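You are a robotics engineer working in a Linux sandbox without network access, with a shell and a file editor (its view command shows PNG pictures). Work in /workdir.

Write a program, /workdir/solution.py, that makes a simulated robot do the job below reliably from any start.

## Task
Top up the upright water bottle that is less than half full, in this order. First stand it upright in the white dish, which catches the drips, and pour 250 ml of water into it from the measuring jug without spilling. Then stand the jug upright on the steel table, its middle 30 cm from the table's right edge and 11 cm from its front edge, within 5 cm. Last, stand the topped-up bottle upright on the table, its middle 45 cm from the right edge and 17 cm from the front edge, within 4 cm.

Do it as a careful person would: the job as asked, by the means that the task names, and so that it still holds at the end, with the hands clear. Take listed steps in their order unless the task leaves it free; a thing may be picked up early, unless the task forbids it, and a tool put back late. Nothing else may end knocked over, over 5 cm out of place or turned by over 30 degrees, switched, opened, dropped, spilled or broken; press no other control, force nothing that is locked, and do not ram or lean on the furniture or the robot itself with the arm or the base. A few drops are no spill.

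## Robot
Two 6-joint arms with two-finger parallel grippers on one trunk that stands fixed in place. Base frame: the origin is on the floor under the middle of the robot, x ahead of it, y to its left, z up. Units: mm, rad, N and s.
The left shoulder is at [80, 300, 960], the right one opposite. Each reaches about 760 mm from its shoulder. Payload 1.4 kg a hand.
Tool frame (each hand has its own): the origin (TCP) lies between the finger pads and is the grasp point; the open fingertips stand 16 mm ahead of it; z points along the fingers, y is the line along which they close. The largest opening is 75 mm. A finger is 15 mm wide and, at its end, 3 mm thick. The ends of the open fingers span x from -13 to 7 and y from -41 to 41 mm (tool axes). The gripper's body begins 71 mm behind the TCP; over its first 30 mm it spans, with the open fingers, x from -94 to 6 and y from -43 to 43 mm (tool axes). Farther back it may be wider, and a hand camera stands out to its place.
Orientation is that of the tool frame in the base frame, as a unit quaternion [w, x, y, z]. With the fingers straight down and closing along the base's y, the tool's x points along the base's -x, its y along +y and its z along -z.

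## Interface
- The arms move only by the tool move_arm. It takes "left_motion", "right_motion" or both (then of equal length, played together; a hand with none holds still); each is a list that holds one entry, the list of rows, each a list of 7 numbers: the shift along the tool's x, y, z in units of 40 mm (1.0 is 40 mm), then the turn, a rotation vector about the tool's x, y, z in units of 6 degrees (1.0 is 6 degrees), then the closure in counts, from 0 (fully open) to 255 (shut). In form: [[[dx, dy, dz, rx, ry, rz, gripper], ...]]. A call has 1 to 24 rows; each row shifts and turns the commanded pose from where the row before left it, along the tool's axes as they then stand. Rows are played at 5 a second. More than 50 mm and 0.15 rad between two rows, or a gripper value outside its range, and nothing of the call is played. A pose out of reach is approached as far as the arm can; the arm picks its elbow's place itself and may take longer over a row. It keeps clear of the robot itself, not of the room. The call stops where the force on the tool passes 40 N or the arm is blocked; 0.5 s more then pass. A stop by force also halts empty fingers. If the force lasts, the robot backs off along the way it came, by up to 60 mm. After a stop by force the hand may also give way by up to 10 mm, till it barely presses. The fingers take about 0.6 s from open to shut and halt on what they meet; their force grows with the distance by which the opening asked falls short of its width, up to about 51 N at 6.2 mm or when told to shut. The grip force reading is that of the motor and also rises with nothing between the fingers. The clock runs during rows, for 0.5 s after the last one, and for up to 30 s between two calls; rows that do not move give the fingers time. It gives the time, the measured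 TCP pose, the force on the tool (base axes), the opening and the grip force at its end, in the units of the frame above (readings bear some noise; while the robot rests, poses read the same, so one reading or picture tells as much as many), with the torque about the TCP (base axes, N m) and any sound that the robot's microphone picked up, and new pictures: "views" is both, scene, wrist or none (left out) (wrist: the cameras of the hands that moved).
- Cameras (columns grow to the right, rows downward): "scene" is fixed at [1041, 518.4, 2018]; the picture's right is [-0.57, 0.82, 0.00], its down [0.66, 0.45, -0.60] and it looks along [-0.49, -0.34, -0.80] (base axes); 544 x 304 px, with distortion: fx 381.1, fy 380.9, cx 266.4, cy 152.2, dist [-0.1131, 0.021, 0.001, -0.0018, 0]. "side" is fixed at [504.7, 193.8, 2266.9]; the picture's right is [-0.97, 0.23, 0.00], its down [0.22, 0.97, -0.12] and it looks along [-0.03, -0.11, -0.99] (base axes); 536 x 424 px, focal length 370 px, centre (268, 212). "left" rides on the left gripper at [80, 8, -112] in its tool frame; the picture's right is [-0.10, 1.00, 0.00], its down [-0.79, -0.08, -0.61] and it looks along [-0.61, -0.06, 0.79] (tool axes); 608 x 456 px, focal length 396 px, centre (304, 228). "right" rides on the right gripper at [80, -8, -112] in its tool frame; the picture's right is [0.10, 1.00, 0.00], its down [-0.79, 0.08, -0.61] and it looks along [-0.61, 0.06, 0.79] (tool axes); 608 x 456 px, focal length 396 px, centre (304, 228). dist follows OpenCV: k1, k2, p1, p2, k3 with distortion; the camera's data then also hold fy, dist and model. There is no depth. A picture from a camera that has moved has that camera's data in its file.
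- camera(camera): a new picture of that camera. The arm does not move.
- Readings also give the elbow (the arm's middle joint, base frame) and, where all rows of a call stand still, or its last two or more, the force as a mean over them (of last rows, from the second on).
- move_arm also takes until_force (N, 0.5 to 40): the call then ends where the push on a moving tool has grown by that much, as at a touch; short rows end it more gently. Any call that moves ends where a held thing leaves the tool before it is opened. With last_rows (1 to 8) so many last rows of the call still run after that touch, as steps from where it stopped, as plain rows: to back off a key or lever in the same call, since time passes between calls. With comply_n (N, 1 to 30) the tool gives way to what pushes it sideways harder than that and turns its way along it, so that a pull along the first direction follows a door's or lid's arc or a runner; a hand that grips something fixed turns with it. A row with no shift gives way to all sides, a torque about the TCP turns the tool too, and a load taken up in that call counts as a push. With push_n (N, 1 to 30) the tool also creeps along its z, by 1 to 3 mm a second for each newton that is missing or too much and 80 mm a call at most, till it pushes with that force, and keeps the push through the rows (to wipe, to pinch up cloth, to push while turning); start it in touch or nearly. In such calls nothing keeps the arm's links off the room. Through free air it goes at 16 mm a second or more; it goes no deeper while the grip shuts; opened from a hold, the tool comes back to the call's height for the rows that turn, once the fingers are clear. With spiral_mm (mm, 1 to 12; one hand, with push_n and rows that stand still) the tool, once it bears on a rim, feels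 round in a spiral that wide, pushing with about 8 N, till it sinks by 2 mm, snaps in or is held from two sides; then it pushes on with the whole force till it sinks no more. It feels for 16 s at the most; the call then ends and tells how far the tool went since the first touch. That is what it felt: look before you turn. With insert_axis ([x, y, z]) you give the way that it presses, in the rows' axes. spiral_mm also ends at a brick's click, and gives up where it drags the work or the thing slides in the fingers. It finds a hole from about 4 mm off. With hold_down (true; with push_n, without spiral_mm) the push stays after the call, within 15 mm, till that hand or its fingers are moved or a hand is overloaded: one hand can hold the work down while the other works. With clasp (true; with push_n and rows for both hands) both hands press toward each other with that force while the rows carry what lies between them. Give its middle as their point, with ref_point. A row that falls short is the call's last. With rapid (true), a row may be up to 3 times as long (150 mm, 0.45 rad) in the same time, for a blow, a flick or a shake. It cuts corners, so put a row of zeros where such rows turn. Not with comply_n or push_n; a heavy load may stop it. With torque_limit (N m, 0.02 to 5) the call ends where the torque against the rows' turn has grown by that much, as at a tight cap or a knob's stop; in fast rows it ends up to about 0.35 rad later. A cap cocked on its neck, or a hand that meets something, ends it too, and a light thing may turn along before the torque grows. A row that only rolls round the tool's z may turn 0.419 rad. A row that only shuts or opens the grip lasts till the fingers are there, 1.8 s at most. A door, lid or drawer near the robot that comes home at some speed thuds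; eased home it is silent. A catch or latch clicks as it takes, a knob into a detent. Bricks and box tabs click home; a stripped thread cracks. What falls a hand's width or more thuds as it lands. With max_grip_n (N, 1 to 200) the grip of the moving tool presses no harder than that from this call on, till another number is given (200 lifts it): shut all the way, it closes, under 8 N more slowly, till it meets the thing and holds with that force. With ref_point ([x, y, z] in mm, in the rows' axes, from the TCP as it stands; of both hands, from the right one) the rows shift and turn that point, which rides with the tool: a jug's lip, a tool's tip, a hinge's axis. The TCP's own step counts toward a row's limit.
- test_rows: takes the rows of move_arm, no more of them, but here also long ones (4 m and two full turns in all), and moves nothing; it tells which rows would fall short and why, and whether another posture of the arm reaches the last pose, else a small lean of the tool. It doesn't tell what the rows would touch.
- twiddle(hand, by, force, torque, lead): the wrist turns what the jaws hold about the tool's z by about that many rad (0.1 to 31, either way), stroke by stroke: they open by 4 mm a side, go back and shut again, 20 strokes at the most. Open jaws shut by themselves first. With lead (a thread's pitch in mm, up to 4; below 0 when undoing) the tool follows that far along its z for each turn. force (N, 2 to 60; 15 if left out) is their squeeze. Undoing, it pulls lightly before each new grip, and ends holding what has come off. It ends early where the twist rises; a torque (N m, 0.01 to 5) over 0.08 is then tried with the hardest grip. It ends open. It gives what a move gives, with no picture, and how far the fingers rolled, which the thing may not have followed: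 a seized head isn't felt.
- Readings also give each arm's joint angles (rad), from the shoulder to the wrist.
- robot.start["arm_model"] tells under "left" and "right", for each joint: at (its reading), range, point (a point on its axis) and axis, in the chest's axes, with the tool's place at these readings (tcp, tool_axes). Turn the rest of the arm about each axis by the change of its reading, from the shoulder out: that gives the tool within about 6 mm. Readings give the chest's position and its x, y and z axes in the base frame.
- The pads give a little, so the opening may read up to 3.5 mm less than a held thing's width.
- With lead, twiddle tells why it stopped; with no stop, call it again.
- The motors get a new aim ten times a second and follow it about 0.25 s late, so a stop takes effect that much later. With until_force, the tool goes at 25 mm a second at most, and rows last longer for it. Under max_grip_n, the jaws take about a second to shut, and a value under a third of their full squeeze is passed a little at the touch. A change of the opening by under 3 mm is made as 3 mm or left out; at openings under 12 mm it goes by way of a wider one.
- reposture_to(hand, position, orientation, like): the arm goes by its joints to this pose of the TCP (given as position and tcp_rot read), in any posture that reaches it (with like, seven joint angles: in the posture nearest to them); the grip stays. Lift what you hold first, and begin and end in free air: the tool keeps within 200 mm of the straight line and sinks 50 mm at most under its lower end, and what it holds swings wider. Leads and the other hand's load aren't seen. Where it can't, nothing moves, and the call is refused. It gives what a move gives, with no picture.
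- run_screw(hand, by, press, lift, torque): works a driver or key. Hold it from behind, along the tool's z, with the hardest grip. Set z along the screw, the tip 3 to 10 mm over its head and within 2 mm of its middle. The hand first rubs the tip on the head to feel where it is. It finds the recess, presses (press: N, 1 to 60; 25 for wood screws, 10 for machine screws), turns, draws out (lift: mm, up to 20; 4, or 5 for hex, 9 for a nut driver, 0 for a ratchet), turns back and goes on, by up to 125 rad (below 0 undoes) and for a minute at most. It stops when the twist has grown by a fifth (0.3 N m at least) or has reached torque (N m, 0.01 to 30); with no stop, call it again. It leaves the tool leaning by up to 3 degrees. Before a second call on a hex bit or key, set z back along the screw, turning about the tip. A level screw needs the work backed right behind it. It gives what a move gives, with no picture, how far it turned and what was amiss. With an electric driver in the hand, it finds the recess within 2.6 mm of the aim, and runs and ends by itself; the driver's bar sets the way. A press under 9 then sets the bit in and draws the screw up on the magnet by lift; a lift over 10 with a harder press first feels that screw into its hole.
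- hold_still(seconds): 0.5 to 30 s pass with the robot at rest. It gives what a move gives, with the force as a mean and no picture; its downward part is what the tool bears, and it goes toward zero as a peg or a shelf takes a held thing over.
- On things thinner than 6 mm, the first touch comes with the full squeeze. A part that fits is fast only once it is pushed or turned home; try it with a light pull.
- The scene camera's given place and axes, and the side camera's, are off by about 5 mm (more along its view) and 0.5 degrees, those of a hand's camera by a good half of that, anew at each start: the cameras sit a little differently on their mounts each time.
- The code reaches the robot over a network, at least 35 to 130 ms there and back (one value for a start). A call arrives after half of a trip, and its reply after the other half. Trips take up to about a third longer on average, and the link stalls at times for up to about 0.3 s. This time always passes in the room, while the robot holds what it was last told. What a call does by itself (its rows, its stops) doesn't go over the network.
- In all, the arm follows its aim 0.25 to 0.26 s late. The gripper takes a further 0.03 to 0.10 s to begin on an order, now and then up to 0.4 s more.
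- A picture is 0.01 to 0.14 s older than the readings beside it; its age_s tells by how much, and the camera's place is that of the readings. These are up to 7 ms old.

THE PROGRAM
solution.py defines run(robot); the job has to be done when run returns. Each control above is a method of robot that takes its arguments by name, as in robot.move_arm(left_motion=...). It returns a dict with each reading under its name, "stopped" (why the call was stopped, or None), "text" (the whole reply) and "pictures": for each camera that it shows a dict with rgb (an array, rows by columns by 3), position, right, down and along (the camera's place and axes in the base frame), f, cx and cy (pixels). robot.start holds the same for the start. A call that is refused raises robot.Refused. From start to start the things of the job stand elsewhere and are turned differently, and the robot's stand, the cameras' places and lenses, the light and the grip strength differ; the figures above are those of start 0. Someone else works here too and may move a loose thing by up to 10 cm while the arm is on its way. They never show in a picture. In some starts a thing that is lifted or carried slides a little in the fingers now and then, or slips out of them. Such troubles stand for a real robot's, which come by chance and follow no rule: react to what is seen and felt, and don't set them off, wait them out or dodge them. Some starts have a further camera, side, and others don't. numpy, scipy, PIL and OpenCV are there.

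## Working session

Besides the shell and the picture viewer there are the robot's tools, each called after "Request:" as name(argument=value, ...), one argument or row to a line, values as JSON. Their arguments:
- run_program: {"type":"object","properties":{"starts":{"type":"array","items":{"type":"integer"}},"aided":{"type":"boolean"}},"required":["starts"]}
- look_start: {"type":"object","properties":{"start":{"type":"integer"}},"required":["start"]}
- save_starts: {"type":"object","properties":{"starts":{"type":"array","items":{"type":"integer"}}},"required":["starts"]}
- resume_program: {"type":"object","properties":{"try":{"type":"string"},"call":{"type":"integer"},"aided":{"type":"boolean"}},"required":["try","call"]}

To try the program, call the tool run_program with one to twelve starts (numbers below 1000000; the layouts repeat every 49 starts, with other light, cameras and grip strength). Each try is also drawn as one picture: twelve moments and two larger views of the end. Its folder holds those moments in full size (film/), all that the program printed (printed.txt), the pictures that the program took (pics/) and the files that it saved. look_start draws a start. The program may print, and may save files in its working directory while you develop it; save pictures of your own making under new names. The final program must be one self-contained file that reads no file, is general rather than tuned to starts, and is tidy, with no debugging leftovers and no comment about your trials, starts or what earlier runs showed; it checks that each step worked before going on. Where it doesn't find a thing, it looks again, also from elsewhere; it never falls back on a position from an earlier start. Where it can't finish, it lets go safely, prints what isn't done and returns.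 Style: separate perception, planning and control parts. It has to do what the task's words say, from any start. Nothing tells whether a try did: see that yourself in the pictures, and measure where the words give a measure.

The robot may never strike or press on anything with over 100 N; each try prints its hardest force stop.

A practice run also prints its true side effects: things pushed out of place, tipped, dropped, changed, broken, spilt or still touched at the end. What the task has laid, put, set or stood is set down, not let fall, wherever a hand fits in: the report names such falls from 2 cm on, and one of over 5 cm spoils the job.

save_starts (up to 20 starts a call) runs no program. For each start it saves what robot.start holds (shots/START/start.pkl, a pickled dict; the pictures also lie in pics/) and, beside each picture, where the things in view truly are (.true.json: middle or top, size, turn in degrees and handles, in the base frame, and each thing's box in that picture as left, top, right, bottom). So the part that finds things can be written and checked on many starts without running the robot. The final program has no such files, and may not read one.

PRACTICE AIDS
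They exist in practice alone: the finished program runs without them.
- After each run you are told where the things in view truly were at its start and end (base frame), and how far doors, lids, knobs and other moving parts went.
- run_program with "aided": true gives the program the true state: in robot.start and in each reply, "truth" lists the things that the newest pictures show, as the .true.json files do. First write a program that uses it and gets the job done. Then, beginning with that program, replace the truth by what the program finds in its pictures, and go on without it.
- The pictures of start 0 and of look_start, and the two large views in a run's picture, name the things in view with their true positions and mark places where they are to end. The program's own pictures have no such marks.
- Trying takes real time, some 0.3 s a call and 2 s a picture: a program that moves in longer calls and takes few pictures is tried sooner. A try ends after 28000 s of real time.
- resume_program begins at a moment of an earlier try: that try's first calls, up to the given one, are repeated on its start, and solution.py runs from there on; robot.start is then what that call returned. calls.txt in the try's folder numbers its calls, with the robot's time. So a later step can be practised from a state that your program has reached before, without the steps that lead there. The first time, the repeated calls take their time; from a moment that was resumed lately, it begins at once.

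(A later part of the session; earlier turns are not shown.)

```bash
cd /workdir && cat src/50* src/55*
```

```text
# ======================================================================================
# Perception: one estimate of the things' poses and of the errors of both arms
# ======================================================================================

TABLE_HEIGHT = 890.0


def variances(shift, turn):
    """The covariance of a pose from its standard deviations in mm and degrees."""
    return np.diag(np.r_[np.broadcast_to(shift, 3), rad(np.broadcast_to(turn, 3))] ** 2)


class Limb:
    """One arm: its readings, its load, and the errors of its base, joints, play and camera mount."""
    BASE, JOINTS, PLAY, MOUNT = (slice(k, k + 6) for k in range(0, 24, 6))
    PLAY_SPREAD = variances(2, 0.4)
    SPREAD = block_diag(variances(5, 0.5), np.diag(rad([0.8, 1, 1, 2.6, 2.3, 2.7]) ** 2), PLAY_SPREAD,
                        variances(2.5, 0.4))
    WRIST_DROOP, UNREAD_SAG = rad(1.5), 0.1
    FINGER_BALLS = np.array([(0, 2, 7, 9), (-6, 5, -14, 16), (-20, 4, -46, 28)])  # x, y, z, radius
    HAND_BALLS = np.array([(-44, 0, -100, 58), (83, 0, -121, 30), (35, 0, -120, 30), (-43, 0, -165, 45)])

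    def __init__(self, hand, start, block):
        self.hand, self.block = hand, block
        chest = pose(start["chest position"], nearest_rotation(np.transpose(start["chest axes"])))
        self.chain = Chain(start["arm_model"][hand], chest)
        self.shoulder = self.chain.points[0]
        self.error = np.zeros(24)
        self.error[self.JOINTS][3] = self.WRIST_DROOP
        self.weight, self.centre = 0.0, np.zeros(3)
        self.lead = 0.0  # of the command, to bear the weight
        self.read(start)
        self.lens = Picture(hand, start["pictures"][hand])
        self.mount = inverse(self.chain.forward(self.posture)[0]) @ self.lens.frame

    def read(self, reply):
        self.posture = np.array(reply[self.hand + "_joint angles"])[Chain.JOINTS]
        self.opening = reply[self.hand + "_gripper_width"]

    def _part(self, which):
        return nudged(np.eye(4), self.error[which])

    def _base(self):
        return pose(self.shoulder) @ self._part(self.BASE) @ pose(-self.shoulder)

    def _offsets(self, posture):
        sag = self.weight * self.chain.sag(posture, self.centre) if self.weight else 0
        return self.error[self.JOINTS] - self.UNREAD_SAG * sag

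    def _forward(self, posture):
        posture = self.posture if posture is None else posture
        tool, points, axes = self.chain.forward(posture + self._offsets(posture))
        return self._base() @ tool @ self._part(self.PLAY), points, axes

    def tool(self, posture=None):
        """Where the tool truly is at a read posture, by default the present one."""
        return self._forward(posture)[0]

    def camera(self, posture=None):
        return self.tool(posture) @ self.mount @ self._part(self.MOUNT)

    def solve(self, tools):
        """The postures that have to be read for these true tool poses, and their misses."""
        postures, misses = self.chain.solve(inverse(self._base()) @ tools @ inverse(self._part(self.PLAY)))
        return postures - self._offsets(postures), misses

    def balls(self, posture=None, opening=None):
        """Balls that enclose the hand and the arm."""
        tool, points, _ = self._forward(posture)
        finger = self.FINGER_BALLS + (0, (self.opening if opening is None else opening) / 2, 0, 0)
        hand = np.r_[finger, finger * (1, -1, 1, 1), self.HAND_BALLS]
        elbow, wrist = points[..., 2, :], points[..., 3, :]
        arm = [wrist + (elbow - wrist) * share for share in (0, 0.33, 0.67, 1)]
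        return Balls(np.concatenate([apply(tool, hand[:, :3]), np.stack(arm, -2)], -2), np.r_[hand[:, 3], [48] * 4])

    def effects(self, on_camera):
        """How each error moves the tool, or the camera, along the room's axes."""
        tool, points, axes = self._forward(None)
        return np.c_[adjoint(pose(self.shoulder)), np.c_[np.cross(points, axes), axes].T, adjoint(tool),
                     adjoint(self.camera()) * on_camera]


class Thing:
    """A thing's frame is given in the room, or in the tool of the limb that holds it."""

    def __init__(self, name, shape, block):
        self.name, self.shape, self.block = name, shape, block
        self.frame, self.holder = np.eye(4), None
        self.found = self.sure = False
        self.first_eye = None  # from where it was found, till a look from elsewhere confirms it

    @property
    def pose(self):
        return self.holder.tool() @ self.frame if self.holder else self.frame

    @property
    def spot(self):
        return origin(self.pose)

    def sighted(self, eye, anew):
        if anew and not self.holder:
            self.found, self.sure, self.first_eye = True, False, eye
        elif self.shape is not BARE_JUG and (self.first_eye is None or norm(eye - self.first_eye) > 80):
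            self.sure, self.first_eye = True, None

    def slide(self, size):
        """The covariance of a held thing's slide, which turns it about the fingers."""
        lever = adjoint(inverse(self.frame))
        return size ** 2 * lever @ variances((2.5, 0.5, 2.5), (1.2, 2.2, 2)) @ lever.T


class World:
    """An extended Kalman filter over the errors of the limbs and the poses of the things."""

    def __init__(self, start):
        self.limbs = {hand: Limb(hand, start, slice(24 * k, 24 * k + 24)) for k, hand in enumerate(HANDS)}
        self.table, self.dish, self.bottle, self.jug = (
            Thing(name, shape, slice(48 + 6 * k, 54 + 6 * k))
            for k, (name, shape) in enumerate([("table", TABLE), ("dish", DISH), ("bottle", BOTTLE), ("jug", BARE_JUG)]))
        self.loose = [self.dish, self.bottle, self.jug]
        self.spread = block_diag(Limb.SPREAD, Limb.SPREAD, np.eye(24))
        self.clock = start["clock"]
        self.place(self.table, pose((475, -530, TABLE_HEIGHT)), variances((80, 80, 0.2), (0.02, 0.02, 0.1)))
        self.table.found = False

    def other(self, limb):
        return next(other for other in self.limbs.values() if other is not limb)

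    def held_by(self, limb):
        return next((thing for thing in self.loose if thing.holder is limb), None)

    def read(self, reply):
        """Takes new readings. As an arm moves, its play changes and its load may shift."""
        self.clock = reply["clock"]
        for limb in self.limbs.values():
            before = limb.posture
            limb.read(reply)
            kept = np.exp(-norm(limb.posture - before) / 0.7)
            play = np.arange(len(self.spread))[limb.block][Limb.PLAY]
            limb.error[Limb.PLAY] *= kept
            self.spread[play] *= kept
            self.spread[:, play] *= kept
            self.spread[np.ix_(play, play)] += (1 - kept ** 2) * Limb.PLAY_SPREAD
            if self.held_by(limb):
                self.loosen(self.held_by(limb), (1 - kept) * self.held_by(limb).slide(0.7))

    def loosen(self, thing, spread):
        self.spread[thing.block, thing.block] += spread

    def place(self, thing, frame, spread, holder=None):
        """Sets a thing's pose anew, with no ties to the other estimates."""
        thing.frame, thing.holder, thing.found, thing.sure = frame, holder, True, holder is not None
        self.spread[thing.block], self.spread[:, thing.block] = 0, 0
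        self.loosen(thing, spread)

    def stand(self, thing, spot, yaw, deviation):
        """Notes that a thing stands near this spot: on the table, or the bottle in the dish."""
        height = TABLE_HEIGHT + (DISH.FLOOR[2] if thing is self.bottle and self.over_dish(spot) else 0)
        self.place(thing, standing((spot[0], spot[1], height), yaw), variances(
            (deviation, deviation, 0.7), (0.3, 0.3, 0.5 if thing.shape.ROUND else min(deviation, 15))))

    def turn(self, thing, yaw, deviation):
        """Notes how a standing thing is turned."""
        change = standing((0, 0, 0), yaw - yaw_of(thing.frame))
        thing.frame = thing.frame @ change
        self.spread[thing.block] = adjoint(change).T @ self.spread[thing.block]
        self.spread[:, thing.block] = self.spread[:, thing.block] @ adjoint(change)
        self.loosen(thing, variances(0, (0, 0, deviation)))

    def attach(self, thing, limb, pinched):
        """Notes that the fingers have shut on a thing, with this point of it midway between them."""
        frame = inverse(limb.tool()) @ thing.pose
        self.place(thing, shifted(frame, apply(frame, pinched) * (0, -1, 0)), variances(0.5, 0.5), limb)
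        self.loosen(thing, thing.slide(1))

    def over_dish(self, spot):
        return self.dish.found and apart(spot, self.dish.spot) < DISH.SLACK + 12

    def expectation(self, limb, thing):
        """The thing's pose in the limb's camera, and how each error changes it."""
        effects = np.zeros((6, len(self.spread)))
        effects[:, limb.block] -= limb.effects(on_camera=True)
        if thing.holder:
            effects[:, thing.holder.block] += thing.holder.effects(on_camera=False)
        effects = adjoint(inverse(thing.pose)) @ effects
        effects[:, thing.block] = np.eye(6)
        return inverse(limb.camera()) @ thing.pose, effects

    def forecast(self, limb, thing):
        """The thing's pose in the limb's camera, with its covariance."""
        frame, effects = self.expectation(limb, thing)
        return frame, effects @ self.spread @ effects.T + self._fit_spread(thing, frame)

    def _fit_spread(self, thing, frame, share=1.0):
        """The errors that all of a fit's points have in common; the distance is told by the size."""
        if thing is self.table:
            return variances(0.7, 0.15)
        spread = variances(0.5, (0.5, 0.5, 0.8 if thing.holder else 2.0))
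        sight = origin(inverse(frame)) * 0.006 / max(share, 0.4) ** 2
        spread[:3, :3] += np.outer(sight, sight)
        return spread

    def absorb(self, limb, thing, fit):
        total = np.zeros(len(self.spread))
        for _ in range(3):
            frame, effects = self.expectation(limb, thing)
            spread = effects @ self.spread @ effects.T + self._fit_spread(thing, frame, fit.share)
            gain = self.spread @ effects.T @ np.linalg.inv(np.eye(6) + fit.information @ spread)
            change = gain @ (fit.pull + fit.information @ (step_between(frame, fit.frame) + effects @ total)) - total
            total += change
            for each in self.limbs.values():
                each.error += change[each.block]
            for each in [self.table, *self.loose]:
                each.frame = nudged(each.frame, change[each.block])
        self.spread -= gain @ fit.information @ effects @ self.spread
        self.spread = (self.spread + self.spread.T) / 2


WORK_LOW, WORK_HIGH = np.array([10.0, 70.0, 0.0]), np.array([310.0, 850.0, 0.0])  # from the table's corner


def rating(fit):
    return fit.score * min(fit.share / 0.7, 1) ** 0.5 if fit else -1


class Gauge:
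    """Reads the water level in the bottle. The water shows lighter up to the far edge of its surface."""
    LEVELS = np.arange(12.0, 212.0)
    ARC = rad(np.arange(-50, 51, 5))

    def __init__(self):
        self.votes = np.zeros(len(self.LEVELS))
        self.first = self.level = None
        self.arcs = self.reference = self.reference_level = None

    def _arcs(self, frame):
        """For each level, the edge of the surface that shows uppermost."""
        eye = origin(inverse(frame))
        angles = bearing(eye) + np.pi * (eye[2] > self.LEVELS)[:, None] + self.ARC
        radii = BOTTLE.radius_at(self.LEVELS) - BOTTLE.WALL
        return apply(frame, heading(angles) * radii[:, None, None] + self.LEVELS[:, None, None] * UP)

    @staticmethod
    def _lightness(picture, arcs):
        return picture.sample(picture.pixels(arcs))[..., :2].mean(-1)

    @staticmethod
    def _steps(lightness):
        """How much lighter it is just below each level than just above."""
        kernel = np.r_[np.ones(5), 0, -np.ones(5)][:, None] / 5
        return cv2.filter2D(lightness, -1, kernel, borderType=cv2.BORDER_REPLICATE)

    def note(self, picture, frame, blockers):
        """Counts one more picture toward the level before pouring."""
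        if self.first is None:
            arcs = self._arcs(frame)
            seen = cv2.erode(np.uint8(picture.sees(arcs, blockers)), np.ones((11, 1)))
            self.votes += np.median(self._steps(self._lightness(picture, arcs)) * seen, 1) / norm(origin(frame)) ** 2
            self.level = self.LEVELS[np.argmax(self.votes * (self.LEVELS < 130))]

    def start(self, picture, frame):
        """Takes the picture that later ones from the same place are compared with."""
        self.first = self.level if self.first is None else self.first
        self.arcs, self.reference_level = self._arcs(frame), self.level
        self.reference = picture

    def read(self, picture):
        exposure = np.median((picture.log - self.reference.log)[::4, ::4, :2][picture.clear[::4, ::4]])
        change = self._lightness(picture, self.arcs) - self._lightness(self.reference, self.arcs) - exposure
        amounts = np.abs(np.median(change, 1))
        above = self.LEVELS > self.reference_level
        votes = np.cumsum((np.minimum(amounts, 0.14) - 0.07) * above) + 5 * self._steps(amounts[:, None])[:, 0] * above
        near = (self.LEVELS >= max(self.level - 12, self.reference_level)) & (self.LEVELS < self.level + 25)
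        best = np.argmax(np.where(near, votes, -np.inf))
        self.level = self.LEVELS[best] if votes[best] > 0.3 else self.LEVELS[near][0]

    @property
    def poured(self):
        return 0.0 if self.first is None else BOTTLE.volume(self.level) - BOTTLE.volume(self.first)


class Lookout:
    """Brings the world up to date with pictures from the hand cameras."""
    FAIR = {"table": 0.26, "dish": 0.28, "bottle": 0.2, "jug": 0.17}  # scores of a fit that is believed
    NEW = {"table": 0.33, "dish": 0.36, "bottle": 0.29, "jug": 0.23}  # ratings of one in a new place
    SURE = {"dish": 0.45, "bottle": 0.33, "jug": 0.3}  # and of one that needs no search for a better
    NUDGE = 130.0  # how far from its place a thing is sought again
    STARTLING = 4.5  # standard deviations

    def __init__(self, robot, world):
        self.robot, self.world, self.gauge = robot, world, Gauge()
        self.yaw_votes = np.zeros(len(YAWS))

    def picture(self, limb, scale=1.0):
        return Picture(limb.hand, self.robot.camera(camera=limb.hand)["pictures"][limb.hand], limb.opening, scale)

    def find_table(self, limb):
        """Seeks the table's front right corner. Tells whether it was seen."""
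        world, picture = self.world, self.picture(limb)
        frame, spread = world.forecast(limb, world.table)
        spread[:2, :2] /= 4
        fit = max((fit_shape(picture, CORNER, frame @ pose(offset), spread, self._blockers(limb, world.table))
                   for offset in lattice((-60, 0, 60), (-60, 0, 60))), key=rating)
        if rating(fit) > self.NEW["table"]:
            world.absorb(limb, world.table, fit)
            world.table.found = True
        return world.table.found

    def look(self, limb, things):
        """Takes a picture and tells which of the things it shows. Known ones go first, for they tell
        where the camera is."""
        picture = self.picture(limb)
        known, new = ([thing for thing in things if thing.found == found] for found in (True, False))
        seen = [thing for thing in known if self.locate(limb, picture, thing)]
        self.track(limb, picture, self.world.table)
        return seen + [thing for thing in new if self.locate(limb, picture, thing)]

    def glance(self, limb, thing):
        """A look at what lies right before the limb's own fingers."""
        return self.track(limb, self.picture(limb, 0.5), thing)

    def track(self, limb, picture, thing, tries=3, least=0.0):
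        """Refines a thing's pose where it is expected. Gives the fit's score, or 0 if it wasn't seen there."""
        fit = self._fit_in_place(limb, picture, thing, thing.shape, tries)
        if not fit or fit.score < max(self.FAIR[thing.name], least) or fit.surprise > self.STARTLING:
            return 0.0
        self.world.absorb(limb, thing, fit)
        return fit.score

    def locate(self, limb, picture, thing):
        """Like track, but also finds a thing that is new, has been moved or has slid in the fingers."""
        world = self.world
        if thing.sure and picture.sees(apply(inverse(limb.camera()) @ thing.pose, thing.shape.skin)).mean() < 0.35:
            return False
        shape = BARE_JUG if thing is world.jug and not thing.holder else thing.shape
        fit = self._fit_in_place(limb, picture, thing, shape, 3) if thing.found else None
        fit = None if fit and fit.share < 0.3 else fit
        anew = bool(fit) and fit.surprise > self.STARTLING
        if anew or rating(fit) < self.SURE[thing.name]:
            other = self._fit_slid(limb, picture, thing) if thing.holder else self._search(limb, picture, thing, shape)
            if rating(other) > max(rating(fit) + 0.03, self.NEW[thing.name]):
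                fit = self._refit(limb, picture, thing, shape, other) if thing.found else None
                anew = rating(fit) < rating(other) - 0.04 or fit.surprise > self.STARTLING
                fit = other if anew else fit
        if rating(fit) < (self.NEW if anew else self.FAIR)[thing.name]:
            return False
        if anew and thing.sure and not thing.holder and apart(origin(limb.camera() @ fit.frame), thing.spot) < 15:
            return True
        if anew:
            self._restart(limb, thing, fit)
        if shape is BARE_JUG:
            self._find_handle(limb, picture, fit)
            fit = self._refit(limb, picture, thing, thing.shape, fit, level=True) or fit
        world.absorb(limb, thing, fit)
        thing.sighted(origin(limb.camera()), anew)
        if thing is world.bottle and thing.sure:
            self.gauge.note(picture, inverse(limb.camera()) @ thing.pose, self._blockers(limb, thing))
        return True

    def _blockers(self, limb, thing):
        world, back = self.world, inverse(limb.camera())
        opaque = [other for other in (world.dish, world.bottle) if other.found and other is not thing]
        return [(world.other(limb).balls(), back)] + [(other.shape, back @ other.pose) for other in opaque]

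    def _fit_in_place(self, limb, picture, thing, shape, tries):
        """With no tries, the contours are only drawn to the nearest edges."""
        frame, spread = self.world.forecast(limb, thing)
        blockers = self._blockers(limb, thing)
        if not tries:
            return refine_fit(picture, shape, frame, spread, np.zeros(6), blockers)
        return fit_shape(picture, shape, frame, spread, blockers, tries)

    def _refit(self, limb, picture, thing, shape, fit, level=False):
        """A fit once more, under the present estimate. A round thing's turn is taken from that."""
        frame, spread = self.world.forecast(limb, thing)
        turn = standing((0, 0, 0), yaw_of(inverse(fit.frame) @ frame) if level or shape.ROUND else 0.0)
        return refine_fit(picture, shape, frame, spread, step_between(frame, fit.frame @ turn),
                          self._blockers(limb, thing))

    def _fit_slid(self, limb, picture, thing):
        frame, spread = self.world.forecast(limb, thing)
        return fit_shape(picture, thing.shape, frame, spread + thing.slide(3), self._blockers(limb, thing), tries=5)

    def _search(self, limb, picture, thing, shape):
        world, blockers = self.world, self._blockers(limb, thing)
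        low, high = world.table.spot + WORK_LOW, world.table.spot + WORK_HIGH
        if thing.found and thing.first_eye is None:
            low, high = np.maximum(low, thing.spot - self.NUDGE), np.minimum(high, thing.spot + self.NUDGE)
        turn = np.degrees(np.sqrt(np.linalg.eigvalsh(world.forecast(limb, world.table)[1][3:, 3:]).max()))
        fits = []
        for frame in scan(picture, shape, inverse(limb.camera()) @ pose(UP * TABLE_HEIGHT), low, high, blockers, 4):
            spread = variances(3, (turn, turn, 0.1))
            spread[:3, :3] += np.outer(*[origin(inverse(frame)) * 0.02] * 2)
            fit = fit_shape(picture, shape, frame, spread, blockers, tries=2)
            if fit and fit.share > 0.55 and tinted_share(picture, shape, fit.frame, blockers) > 0.8:
                fits.append(fit)
        return max(fits, key=rating, default=None)

    def _restart(self, limb, thing, fit):
        """Lets go of the earlier estimate of a thing's pose."""
        if thing.holder:
            self.world.loosen(thing, thing.slide(3))
            return
        frame = limb.camera() @ fit.frame
        if thing is self.world.jug:
            thing.shape, self.yaw_votes = BARE_JUG, 0 * self.yaw_votes
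        self.world.stand(thing, origin(frame), yaw_of(frame), 40)

    def _find_handle(self, limb, picture, fit):
        """Notes how the standing jug is turned, once the pictures of it agree on that."""
        jug = self.world.jug
        if jug.shape is JUG and not jug.sure:
            self.yaw_votes = 0.25 * (np.abs(wrap(YAWS - yaw_of(jug.pose))) < rad(15))
        unturned = fit.frame @ standing((0, 0, 0), -yaw_of(limb.camera() @ fit.frame))
        self.yaw_votes = 0.7 * self.yaw_votes + yaw_votes(picture, unturned, self._blockers(limb, jug))
        yaw = YAWS[np.argmax(self.yaw_votes)]
        lead = self.yaw_votes.max() - self.yaw_votes[np.abs(wrap(YAWS - yaw)) > rad(24)].max()
        if lead > 0.3 and (jug.shape is BARE_JUG or abs(wrap(yaw - yaw_of(jug.pose))) > rad(10)):
            jug.shape = JUG
            self.world.turn(jug, yaw, 5)
```

```bash
cd /workdir && cat src/60*
```

```text
# ======================================================================================
# Planning: clearances, views, routes, grips and places
# ======================================================================================

LIFT = {"bottle": 62.0, "jug": 35.0}

Grip = namedtuple("Grip", "frame stand_off opening force widths")
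Grip.__doc__ = """The tool's poses in the thing's frame, the opening to come with, the squeeze, and the
range of openings that tell of a good hold."""


def unease(value, comfort):
    """0 where the value is comfortable, 1 where it is nil, and more below that."""
    return np.maximum(1 - value / comfort, 0) ** 2


def best_posture(cost, draws, width, size):
    """A search by random draws that close in on the best ones."""
    for spread in np.geomspace(width, width / 5, 7):
        best = draws[np.argsort(cost(draws))[:size // 12]]
        parents = np.repeat(best, 12, 0)
        strides = RANDOM.normal(size=(len(parents), 1)) * 0.3 * (RANDOM.permutation(parents) - parents)
        draws = np.r_[best, parents + strides + RANDOM.normal(size=parents.shape) * spread]
    return draws[np.argmin(cost(draws))]


class Room:
    """What one limb and its load have to keep clear of."""
    FURNITURE = np.array([  # boxes from the table's corner
        [(0, -600, -900), (900, 1400, 0)],  # the table
        [(-30, -600, 0), (900, -10, 60)], [(100, -600, 0), (900, 70, 900)],  # the pump and its post
        [(285, 480, 0), (900, 1400, 130)], [(340, 370, 0), (900, 1400, 130)],  # the heap of bottles
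        [(395, 0, 0), (900, 1400, 280)]])
    UNSEEN = np.array([[(-70, -60, 0), (400, 950, 240)]])
    TRUNK = np.array([[(-120, -370, 0), (130, 370, 1000)], [(-60, -60, 0), (60, 60, 2000)]])

    def __init__(self, world, limb, without=(), places=(), postures=None):
        """places are (thing, pose) pairs to come, postures those that the other limb will take.
        While a thing is missing, the hand keeps above all that may stand on the table."""
        self.limb, other = limb, world.other(limb)
        boxes = self.FURNITURE if all(thing.found for thing in world.loose) else np.r_[self.FURNITURE, self.UNSEEN]
        self.boxes = np.r_[boxes + world.table.spot, self.TRUNK]
        things = [(thing, thing.pose) for thing in world.loose
                  if thing.found and thing not in without and thing.holder is not limb]
        self.solids = [(thing.shape, inverse(frame)) for thing, frame in things + list(places)]
        postures = other.posture[None] if postures is None else postures
        balls = other.balls(postures)
        self.arm = Balls(balls.centres.reshape(-1, 3), np.tile(balls.radii, len(postures)))

    def distance(self, points, table=True):
        boxes = self.boxes if table else self.boxes[1:]
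        each = points[..., None, :]
        gaps = [box_distance(np.maximum(boxes[:, 0] - each, each - boxes[:, 1])).min(-1)]
        gaps += [shape.distance(apply(back, points)) for shape, back in self.solids]
        if len(self.arm.radii):
            gaps.append((pair_distances(points, self.arm.centres) - self.arm.radii).min(-1))
        return np.min(gaps, 0)

    def clearance(self, postures, opening=75.0, table=True):
        balls = self.limb.balls(postures, opening)
        return (self.distance(balls.centres, table) - balls.radii).min(-1)

    def load_clearance(self, thing, frames):
        return self.distance(apply(frames, thing.shape.skin), table=False).min(-1)

    def strain(self, tools, opening, weight=0.0, centre=np.zeros(3)):
        """0 for tool poses that are easily reached and free, 1 or more for those that can't be used.
        The grips are high enough to clear the table."""
        chain = self.limb.chain
        postures, misses = self.limb.solve(tools)
        margin = np.minimum(chain.margin(postures), chain.margin(postures + weight * chain.sag(postures, centre)))
        gaps = self.clearance(postures, opening, table=False)
        return np.minimum(misses / 2 + unease(margin, 0.2) + unease(gaps, 25), 10)


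def pair_distances(points, others):
    return np.sqrt(np.maximum(norm(points)[..., None] ** 2 + norm(others) ** 2 - 2 * points @ others.T, 0))


NOWHERE = np.zeros((0, 6))


def from_above(eyes):
    return 1.5 * unease(eyes[:, 2] - TABLE_HEIGHT, 380)


class Scout:
    """Plans where an empty hand goes to look, and by which route."""

    def __init__(self, world):
        self.world = world

    def view(self, room, sights, liking, shunned=()):
        """A posture from which the sets of points show large, unhidden and against the bare table.
        liking rates the camera's place; shunned are places that were of no use."""
        limb = room.limb

        def cost(postures):
            cameras = limb.camera(postures)
            eyes = origin(cameras)
            total = (3 * unease(room.clearance(postures), 70) + unease(limb.chain.margin(postures), 0.15)
                     + 0.1 * norm(postures - limb.posture))
            total += sum(self._sight_cost(room, cameras, points) for points in sights) / len(sights)
            total += sum(2 * unease(norm(eyes - eye), 200) for eye in shunned)
            return total + liking(eyes)

        best = best_posture(cost, self._aimed_postures(limb, np.concatenate(sights).mean(0)), 0.06, 360)
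        return limb.posture if cost(limb.posture[None])[0] < cost(best[None])[0] + 0.15 else best

    @staticmethod
    def _aimed_postures(limb, target):
        """Random postures that have the target in the clear part of the picture."""
        azimuths, dips, rolls, distances, offsets = RANDOM.uniform(
            (-1.6, 0.1, -2.1, 260, 0.1), (1.6, 1.4, 2.1, 560, 0.45), (2500, 5)).T
        sights = tool_pose(target, bearing(target - limb.shoulder) + azimuths, dips)
        cameras = (sights @ standing(np.outer(-distances, UP), rolls + np.pi / 2)
                   @ pose(axes=rotation(np.outer(offsets, (-1, 0, 0)))))
        postures, misses = limb.chain.solve(cameras @ inverse(limb.mount))
        return np.r_[[limb.posture], postures[(misses < 30) & (limb.chain.margin(postures) > -0.15)]]

    def _sight_cost(self, room, cameras, points):
        points = points[::max(len(points) // 20, 1)]
        eyes = origin(cameras)[:, None]
        inside = room.limb.lens.depth_in_view(apply(inverse(cameras), points))
        hidden = np.clip(1 - inside / 25, 0, 1) + np.maximum(-inside, 0) / 500
        blocked = np.clip(1 - room.arm.sight_gaps(eyes, points[::5]).min(-1) / 20, 0, 1)
        rays = points - eyes
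        behind = points + rays * ((points[:, 2] - TABLE_HEIGHT) / np.maximum(-rays[..., 2], 1))[..., None]
        x, y, _ = np.moveaxis(behind - self.world.table.spot, -1, 0)
        cluttered = np.clip(np.maximum.reduce([(x - 280) / 150, -y / 300, -x / 600, (y - 1300) / 300]), 0, 1)
        distance = norm(rays.mean(1))
        return (4 * hidden.mean(1) + 2 * blocked.mean(1) + 0.8 * cluttered.mean(1)
                + distance / 400 + 4 * unease(distance, 260))

    def route(self, room, start, goal, opening):
        """Postures that lead to the goal, straight or by one or two stops, or None."""
        def corners(stops):
            rows = np.c_[np.tile(start, (len(stops), 1)), stops, np.tile(goal, (len(stops), 1))]
            return rows.reshape(len(stops), -1, 6)

        def clearances(stops, count):
            ways, shares = corners(stops)[:, :, None], np.linspace(0, 1, count)[:, None]
            return room.clearance(ways[:, :-1] + np.diff(ways, axis=1) * shares, opening).reshape(len(stops), -1)

        def cost(stops):
            ways = corners(stops)
            return (norm(np.diff(ways, axis=1)).sum(1) + 3 * (unease(clearances(stops, 9), 40) ** 2).sum(1)
                    + 10 * unease(room.limb.chain.margin(ways[:, 1:-1]), 0.1).sum(1))

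        gaps = clearances(np.zeros((1, 0)), 50)[0]
        ends = min(gaps[0], gaps[-1])
        if gaps.min() > min(30, ends - 3):
            return goal[None]
        for count in (1, 2, 2):
            shares = RANDOM.uniform(size=(300, count, 1))
            scatter = RANDOM.normal(size=(300, count, 6)) * RANDOM.uniform(0.1, 0.6, (300, 1, 1))
            draws = (start + (goal - start) * np.sort(shares, 1) + scatter).reshape(300, -1)
            stops = best_posture(cost, draws, 0.15, 72)
            if clearances(stops[None], 25).min() > min(15, ends - 5):
                return corners(stops[None])[0, 1:]
        return None


class Handler:
    """Plans how the things are gripped, carried and put."""
    NECK_HEIGHT, NECK_PITCHES, NECK_TURNS = 224.0, rad([15, 5, -5]), rad(np.arange(-60, 61, 10))
    BAR = np.array([-94.6, 0.0, 93.0])
    CENTRES = {"bottle": np.array([0.0, 0.0, 60.0]), "jug": np.array([0.0, 0.0, 45.0])}
    JUG_WEIGHT, SLIDING_LOAD, POUR_TILTS = 6.7, 3.0, rad([15, 30, 50, 70])
    LIP_BEHIND, LIP_CLEARANCE = 3.5, 8.0  # from the middle of the mouth, and from the bottle

    def __init__(self, world):
        self.world = world
        self.pourer = world.limbs["right"]
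        frame = self._pinch(self.BAR, np.pi, rad(2.2), 1, rad(14)) @ pose((0, 0, 10))
        self.handle_grip = Grip(frame, frame @ pose((0, 0, -85)), 42, 200, (6, 17))

    def _room(self, limb, *without):
        return Room(self.world, limb, without, postures=NOWHERE)

    def _held_strain(self, room, thing, frames, grips, weight):
        return room.strain(frames @ grips, 25, weight, apply(inverse(grips), self.CENTRES[thing.name]))

    @staticmethod
    def _pinch(point, outward, slant, side, pitch):
        """A tool that closes across a slanted wall, coming along it from one side."""
        lean = pose(axes=rotation((0, slant, 0)))
        return standing(point, outward) @ lean @ tool_pose((0, 0, 0), side * np.pi / 2, pitch)

    # ----- the bottle

    def neck_grip(self, spots, weight):
        """The limb and the grip that best take the bottle to all these spots."""
        bottle, options = self.world.bottle, []
        for limb in self.world.limbs.values():
            room = self._room(limb, bottle)
            for pitch in self.NECK_PITCHES:
                tools = self._neck_tools(limb, bottle.spot, pitch)
                costs = (self._neck_costs(room, bottle.spot, tools, weight)
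                         + room.strain(tools @ pose((0, 0, -80)), 75))
                cost = costs.min() + 0.3 * (self.NECK_PITCHES[0] - pitch) + sum(
                    self._neck_costs(room, spot, self._neck_tools(limb, spot, pitch), weight).min() for spot in spots)
                options.append((cost, limb, inverse(bottle.pose) @ tools[np.argmin(costs)]))
        cost, limb, frame = min(options, key=lambda option: option[0])
        if cost > 4 * (len(spots) + 1):
            raise Setback("the bottle or its place is out of reach")
        return limb, Grip(frame, frame @ pose((0, 0, -80)), 75, 25, (18, 36))

    def _neck_tools(self, limb, spot, pitch):
        return tool_pose(spot + UP * self.NECK_HEIGHT, bearing(spot - limb.shoulder) + self.NECK_TURNS, pitch)

    def _neck_costs(self, room, spot, tools, weight):
        centres = apply(inverse(tools), spot + self.CENTRES["bottle"])
        azimuths = wrap(bearing(tools[:, :3, 2]) - bearing(spot - room.limb.shoulder))
        return (room.strain(tools, 75, weight, centres) + 0.2 * azimuths ** 2
                + 0.3 * room.strain(shifted(tools, UP * LIFT["bottle"]), 25, weight, centres))

    def bottle_pose(self, bottle, spots):
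        """The held bottle's upright pose at the first spot, turned to suit the limb at all of them,
        and the strain of that."""
        limb, grip = bottle.holder, inverse(bottle.frame)
        room = self._room(limb, bottle)
        turns = bearing(spots[0] - limb.shoulder) + self.NECK_TURNS - bearing(grip[:3, 2])
        costs = sum(self._neck_costs(room, spot, standing(spot, turns) @ grip, limb.weight)
                    + room.strain(standing(spot, turns) @ grip @ pose((0, 0, -80)), 75) for spot in spots)
        return standing(spots[0], turns[np.argmin(costs)]), costs.min()

    def dish_spot(self, home):
        """Where the dish has to stand for pouring: where it is, or nearer to the pouring arm."""
        world, dish = self.world, self.world.dish.spot
        ways, turns = combinations(np.arange(20, 161, 15), rad([-50, -25, 0, 25, 50]))
        spots = np.r_[[dish], dish + ways[:, None] * heading(bearing(self.pourer.shoulder - dish) + turns)]
        edge = spots[:, 0] - world.table.spot[0]
        room = self._room(self.pourer, world.dish, world.bottle)
        costs = (self._pour_costs(spots + DISH.FLOOR)[1].min(1) + apart(spots, dish) / 400
                 + 0.15 * (apart(spots, dish) > 1) + 0.1 * (apart(spots, home) > DISH_LEEWAY - 10))
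        costs[1:] += (2 * unease(edge - 40, 25) + unease(apart(spots, world.table.spot + JUG_GOAL) - 90, 70)
                      + 2 * unease(room.load_clearance(world.dish, pose(spots)), 25))[1:]
        return spots[np.argmin(costs)]

    def last_spots(self, home, dish_stays=False):
        """Where the dish and the bottle end: each within its leeway, and apart from one another."""
        world = self.world
        goal, dish = world.table.spot + BOTTLE_GOAL, world.dish.spot
        offsets = lattice(np.arange(-48, 49, 3), np.arange(-48, 49, 3))
        dishes = dish[None] if dish_stays else np.r_[[dish], home + offsets[norm(offsets) < DISH_LEEWAY]]
        bottles = goal + offsets[norm(offsets) < BOTTLE_LEEWAY]
        reach = np.min([apart(bottles, limb.shoulder) for limb in world.limbs.values()
                        if world.bottle.holder in (None, limb)], 0)
        jug_gap = JUG.distance(apply(inverse(world.jug.pose), bottles + UP * 100)) - 32
        bottle_costs = (2 * unease(BOTTLE_LEEWAY - apart(bottles, goal), 22) + apart(bottles, goal) / 200
                        + unease(730 - reach, 70) + unease(jug_gap, 25))
        dish_costs = (2 * unease(DISH_LEEWAY - apart(dishes, home), 16) + apart(dishes, dish) / 1000
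                      + 0.12 * (apart(dishes, dish) > 1) + unease(dishes[:, 0] - world.table.spot[0] - 30, 20)
                      + unease(JUG.distance(apply(inverse(world.jug.pose), dishes + UP * 35)) - 61, 15))
        costs = dish_costs[:, None] + bottle_costs + unease(pair_distances(dishes, bottles) - 90, 18)
        best_dish, best_bottle = np.unravel_index(np.argmin(costs), costs.shape)
        return dishes[best_dish], bottles[best_bottle]

    # ----- the jug

    def handle_strain(self, frames):
        """How hard it is to lift the jug by its handle at these poses."""
        room, grip, jug = self._room(self.pourer, self.world.jug), self.handle_grip, self.world.jug
        return np.maximum.reduce([
            room.strain(frames @ grip.stand_off, grip.opening), room.strain(frames @ grip.frame, grip.opening),
            self._held_strain(room, jug, shifted(frames, UP * LIFT["jug"]), grip.frame, self.JUG_WEIGHT)])

    def rim_stroke(self):
        """A pinch of the rim, and the pose to which it slides the jug so that the handle can be taken."""
        jug = self.world.jug
        room = self._room(self.pourer, jug)
        angles, sides, pitches = combinations(rad(np.r_[-135:-30:15, 45:150:15]), (-1, 1), rad([15, 25, 40, 55]))
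        points = heading(angles) * 58 + np.outer(JUG.LIP[2] - 8 * np.tan(pitches), UP)
        grips = self._pinch(points, angles, JUG.SLANT, sides, pitches) @ pose((0, 0, 4))
        strains = np.maximum(room.strain(jug.pose @ grips, 42), room.strain(jug.pose @ shifted(grips, UP * 55), 42))
        strains += 0.4 * (pitches < rad(20))
        usable = np.argsort(strains)[:np.clip((strains < 0.7).sum(), 1, 36)]
        grips, strains = grips[usable], strains[usable]

        toward = unit((self.pourer.shoulder - jug.spot) * (1, 1, 0))
        shifts = np.r_[np.outer((0, 40, 80), toward), [(0, -50, 0), (0, 50, 0), (50, 0, 0)]]
        picks, turns = combinations(np.arange(len(shifts)), rad(np.arange(-150, 151, 15)))
        shares = np.array([0.25, 0.5, 0.75, 1])
        paths = standing(jug.spot + shifts[picks, None] * shares[:, None], yaw_of(jug.pose) + np.outer(turns, shares))
        ends = paths[:, -1]
        left = self.handle_strain(ends)
        askew = np.abs(wrap(yaw_of(ends) - bearing(origin(ends) - self.pourer.shoulder) - np.pi / 2))
        edge = origin(ends)[:, 0] - self.world.table.spot[0]
        costs = (2 * np.minimum(left, 1) + askew * np.where(left > 0.5, 1, 0.15) + norm(shifts[picks]) / 200
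                 + 0.05 * np.abs(turns) + 2 * unease(room.load_clearance(jug, paths).min(1), 15)
                 + 2 * unease(edge - min(40, edge[0] - 25), 25))
        totals = costs[:, None] + strains + 3 * self._held_strain(room, jug, ends[:, None], grips, self.SLIDING_LOAD)
        best = np.unravel_index(np.argsort(totals, None)[:80], totals.shape)
        paths, grips = paths[best[0]], grips[best[1]]
        tools = paths @ grips[:, None]
        strains = np.maximum(room.strain(tools, 10).max(1), room.strain(shifted(tools[:, -1], UP * 55), 42))
        pick = np.argmin(totals[best] + 3 * strains)
        if strains[pick] < 1 and norm(step_between(jug.pose, paths[pick, -1])) > 0.1:
            return Grip(grips[pick], shifted(grips[pick], UP * 55), 42, 200, (0, 14)), paths[pick]
        raise Setback("the jug can't be turned to the hand")

    def jug_pose(self):
        """The pose at the jug's goal that suits the arm and leaves room for the bottle."""
        world, jug = self.world, self.world.jug
        goal = world.table.spot + JUG_GOAL
        xs, ys, turns = combinations((-25, 0, 25), (-30, -15, 0, 15), rad(np.arange(45, 150, 15)))
        frames = standing(goal + np.c_[xs, ys, 0 * xs], bearing(goal - self.pourer.shoulder) + turns)
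        frames = frames @ pose(-JUG.MIDDLE)
        room = Room(world, self.pourer, [jug], [(world.bottle, pose(world.table.spot + BOTTLE_GOAL))], NOWHERE)
        costs = (self.handle_strain(frames) + unease(room.load_clearance(jug, frames), 45) + np.hypot(xs, ys) / 60
                 + 0.1 * np.abs(turns - np.pi / 2))
        return frames[np.argmin(costs)]

    @classmethod
    def pouring_pose(cls, mouth, azimuth, tilt, back=0.0):
        """The jug with its lip over the mouth (or so far back), as low as is safely clear of the bottle."""
        turn = rotation((0, tilt, 0))
        wall = (resampled(JUG.FRONT, 2)[0] - JUG.LIP) @ turn.T - (cls.LIP_BEHIND, 0, 0)
        radii, heights = BOTTLE.samples.T
        under = np.abs(wall[:, :1]) < radii + cls.LIP_CLEARANCE / 2
        rise = np.where(under, heights - BOTTLE.MOUTH[2] - wall[:, 2:], 0).max() + cls.LIP_CLEARANCE
        lip = mouth - (cls.LIP_BEHIND + back) * heading(azimuth) + rise * UP
        return standing(lip, azimuth) @ pose(axes=turn) @ pose(-JUG.LIP)

    def _pour_costs(self, spots):
        azimuths = bearing(spots - self.pourer.shoulder)[:, None] + rad(np.arange(45, 101, 11))
        room = self._room(self.pourer, *self.world.loose)
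        mouths = spots[:, None] + BOTTLE.MOUTH
        costs = [self._held_strain(room, self.world.jug, self.pouring_pose(mouths, azimuths, tilt),
                                   self.handle_grip.frame, self.JUG_WEIGHT - 2.5 * tilt) for tilt in self.POUR_TILTS]
        return azimuths, np.max(costs, 0)

    def pour_azimuth(self):
        """The direction in which the spout best points at the bottle, and the strain of that."""
        azimuths, costs = self._pour_costs(self.world.bottle.spot[None])
        best = np.argmin(costs[0] + 0.02 * np.abs(np.arange(costs.shape[1]) - 3))
        return azimuths[0, best], costs[0, best]

    # ----- either of them

    def carry_route(self, thing, start, end):
        """Poses that take a held thing from start to end, by a detour where that is easier."""
        limb = thing.holder
        room, grip = Room(self.world, limb), inverse(thing.frame)
        if apart(origin(start), origin(end)) < 40:
            return end[None]
        middle = line_between(start, end, 2)[0]
        detours = lattice((-100, -50, 0, 50), (-120, -60, 0, 60), (0, 50))
        vias = shifted(middle, detours)
        paths = np.concatenate([line_between(start, vias, 5), line_between(vias, end, 5)], 1)
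        gaps = room.load_clearance(thing, paths)
        strains = self._held_strain(room, thing, paths, grip, limb.weight)
        best = np.argmin((unease(gaps, 20) + strains).sum(1) + norm(detours) / 100)
        if gaps[best].min() < min(0, gaps[best, 0], gaps[best, -1]) - 3:
            raise Setback(f"there is no free way for the {thing.name}")
        return paths[best]

    def free_pose(self, thing):
        """The nearest upright pose at which a held thing can be set down."""
        world, limb = self.world, thing.holder
        if thing is world.bottle and world.over_dish(thing.spot):
            return standing(world.dish.spot + DISH.FLOOR, yaw_of(thing.pose))
        room, steps = Room(world, limb), np.arange(-200, 201, 25)
        spots = (thing.spot + lattice(steps, steps)) * (1, 1, 0) + UP * TABLE_HEIGHT
        frames = standing(spots, yaw_of(thing.pose) + bearing(spots - limb.shoulder) - bearing(thing.spot - limb.shoulder))
        costs = (apart(spots, thing.spot) / 200 + 3 * unease(room.load_clearance(thing, frames), 20)
                 + 3 * unease(spots[:, 0] - world.table.spot[0] - 30, 25)
                 + self._held_strain(room, thing, frames, inverse(thing.frame), limb.weight))
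        return frames[np.argmin(costs)]
```

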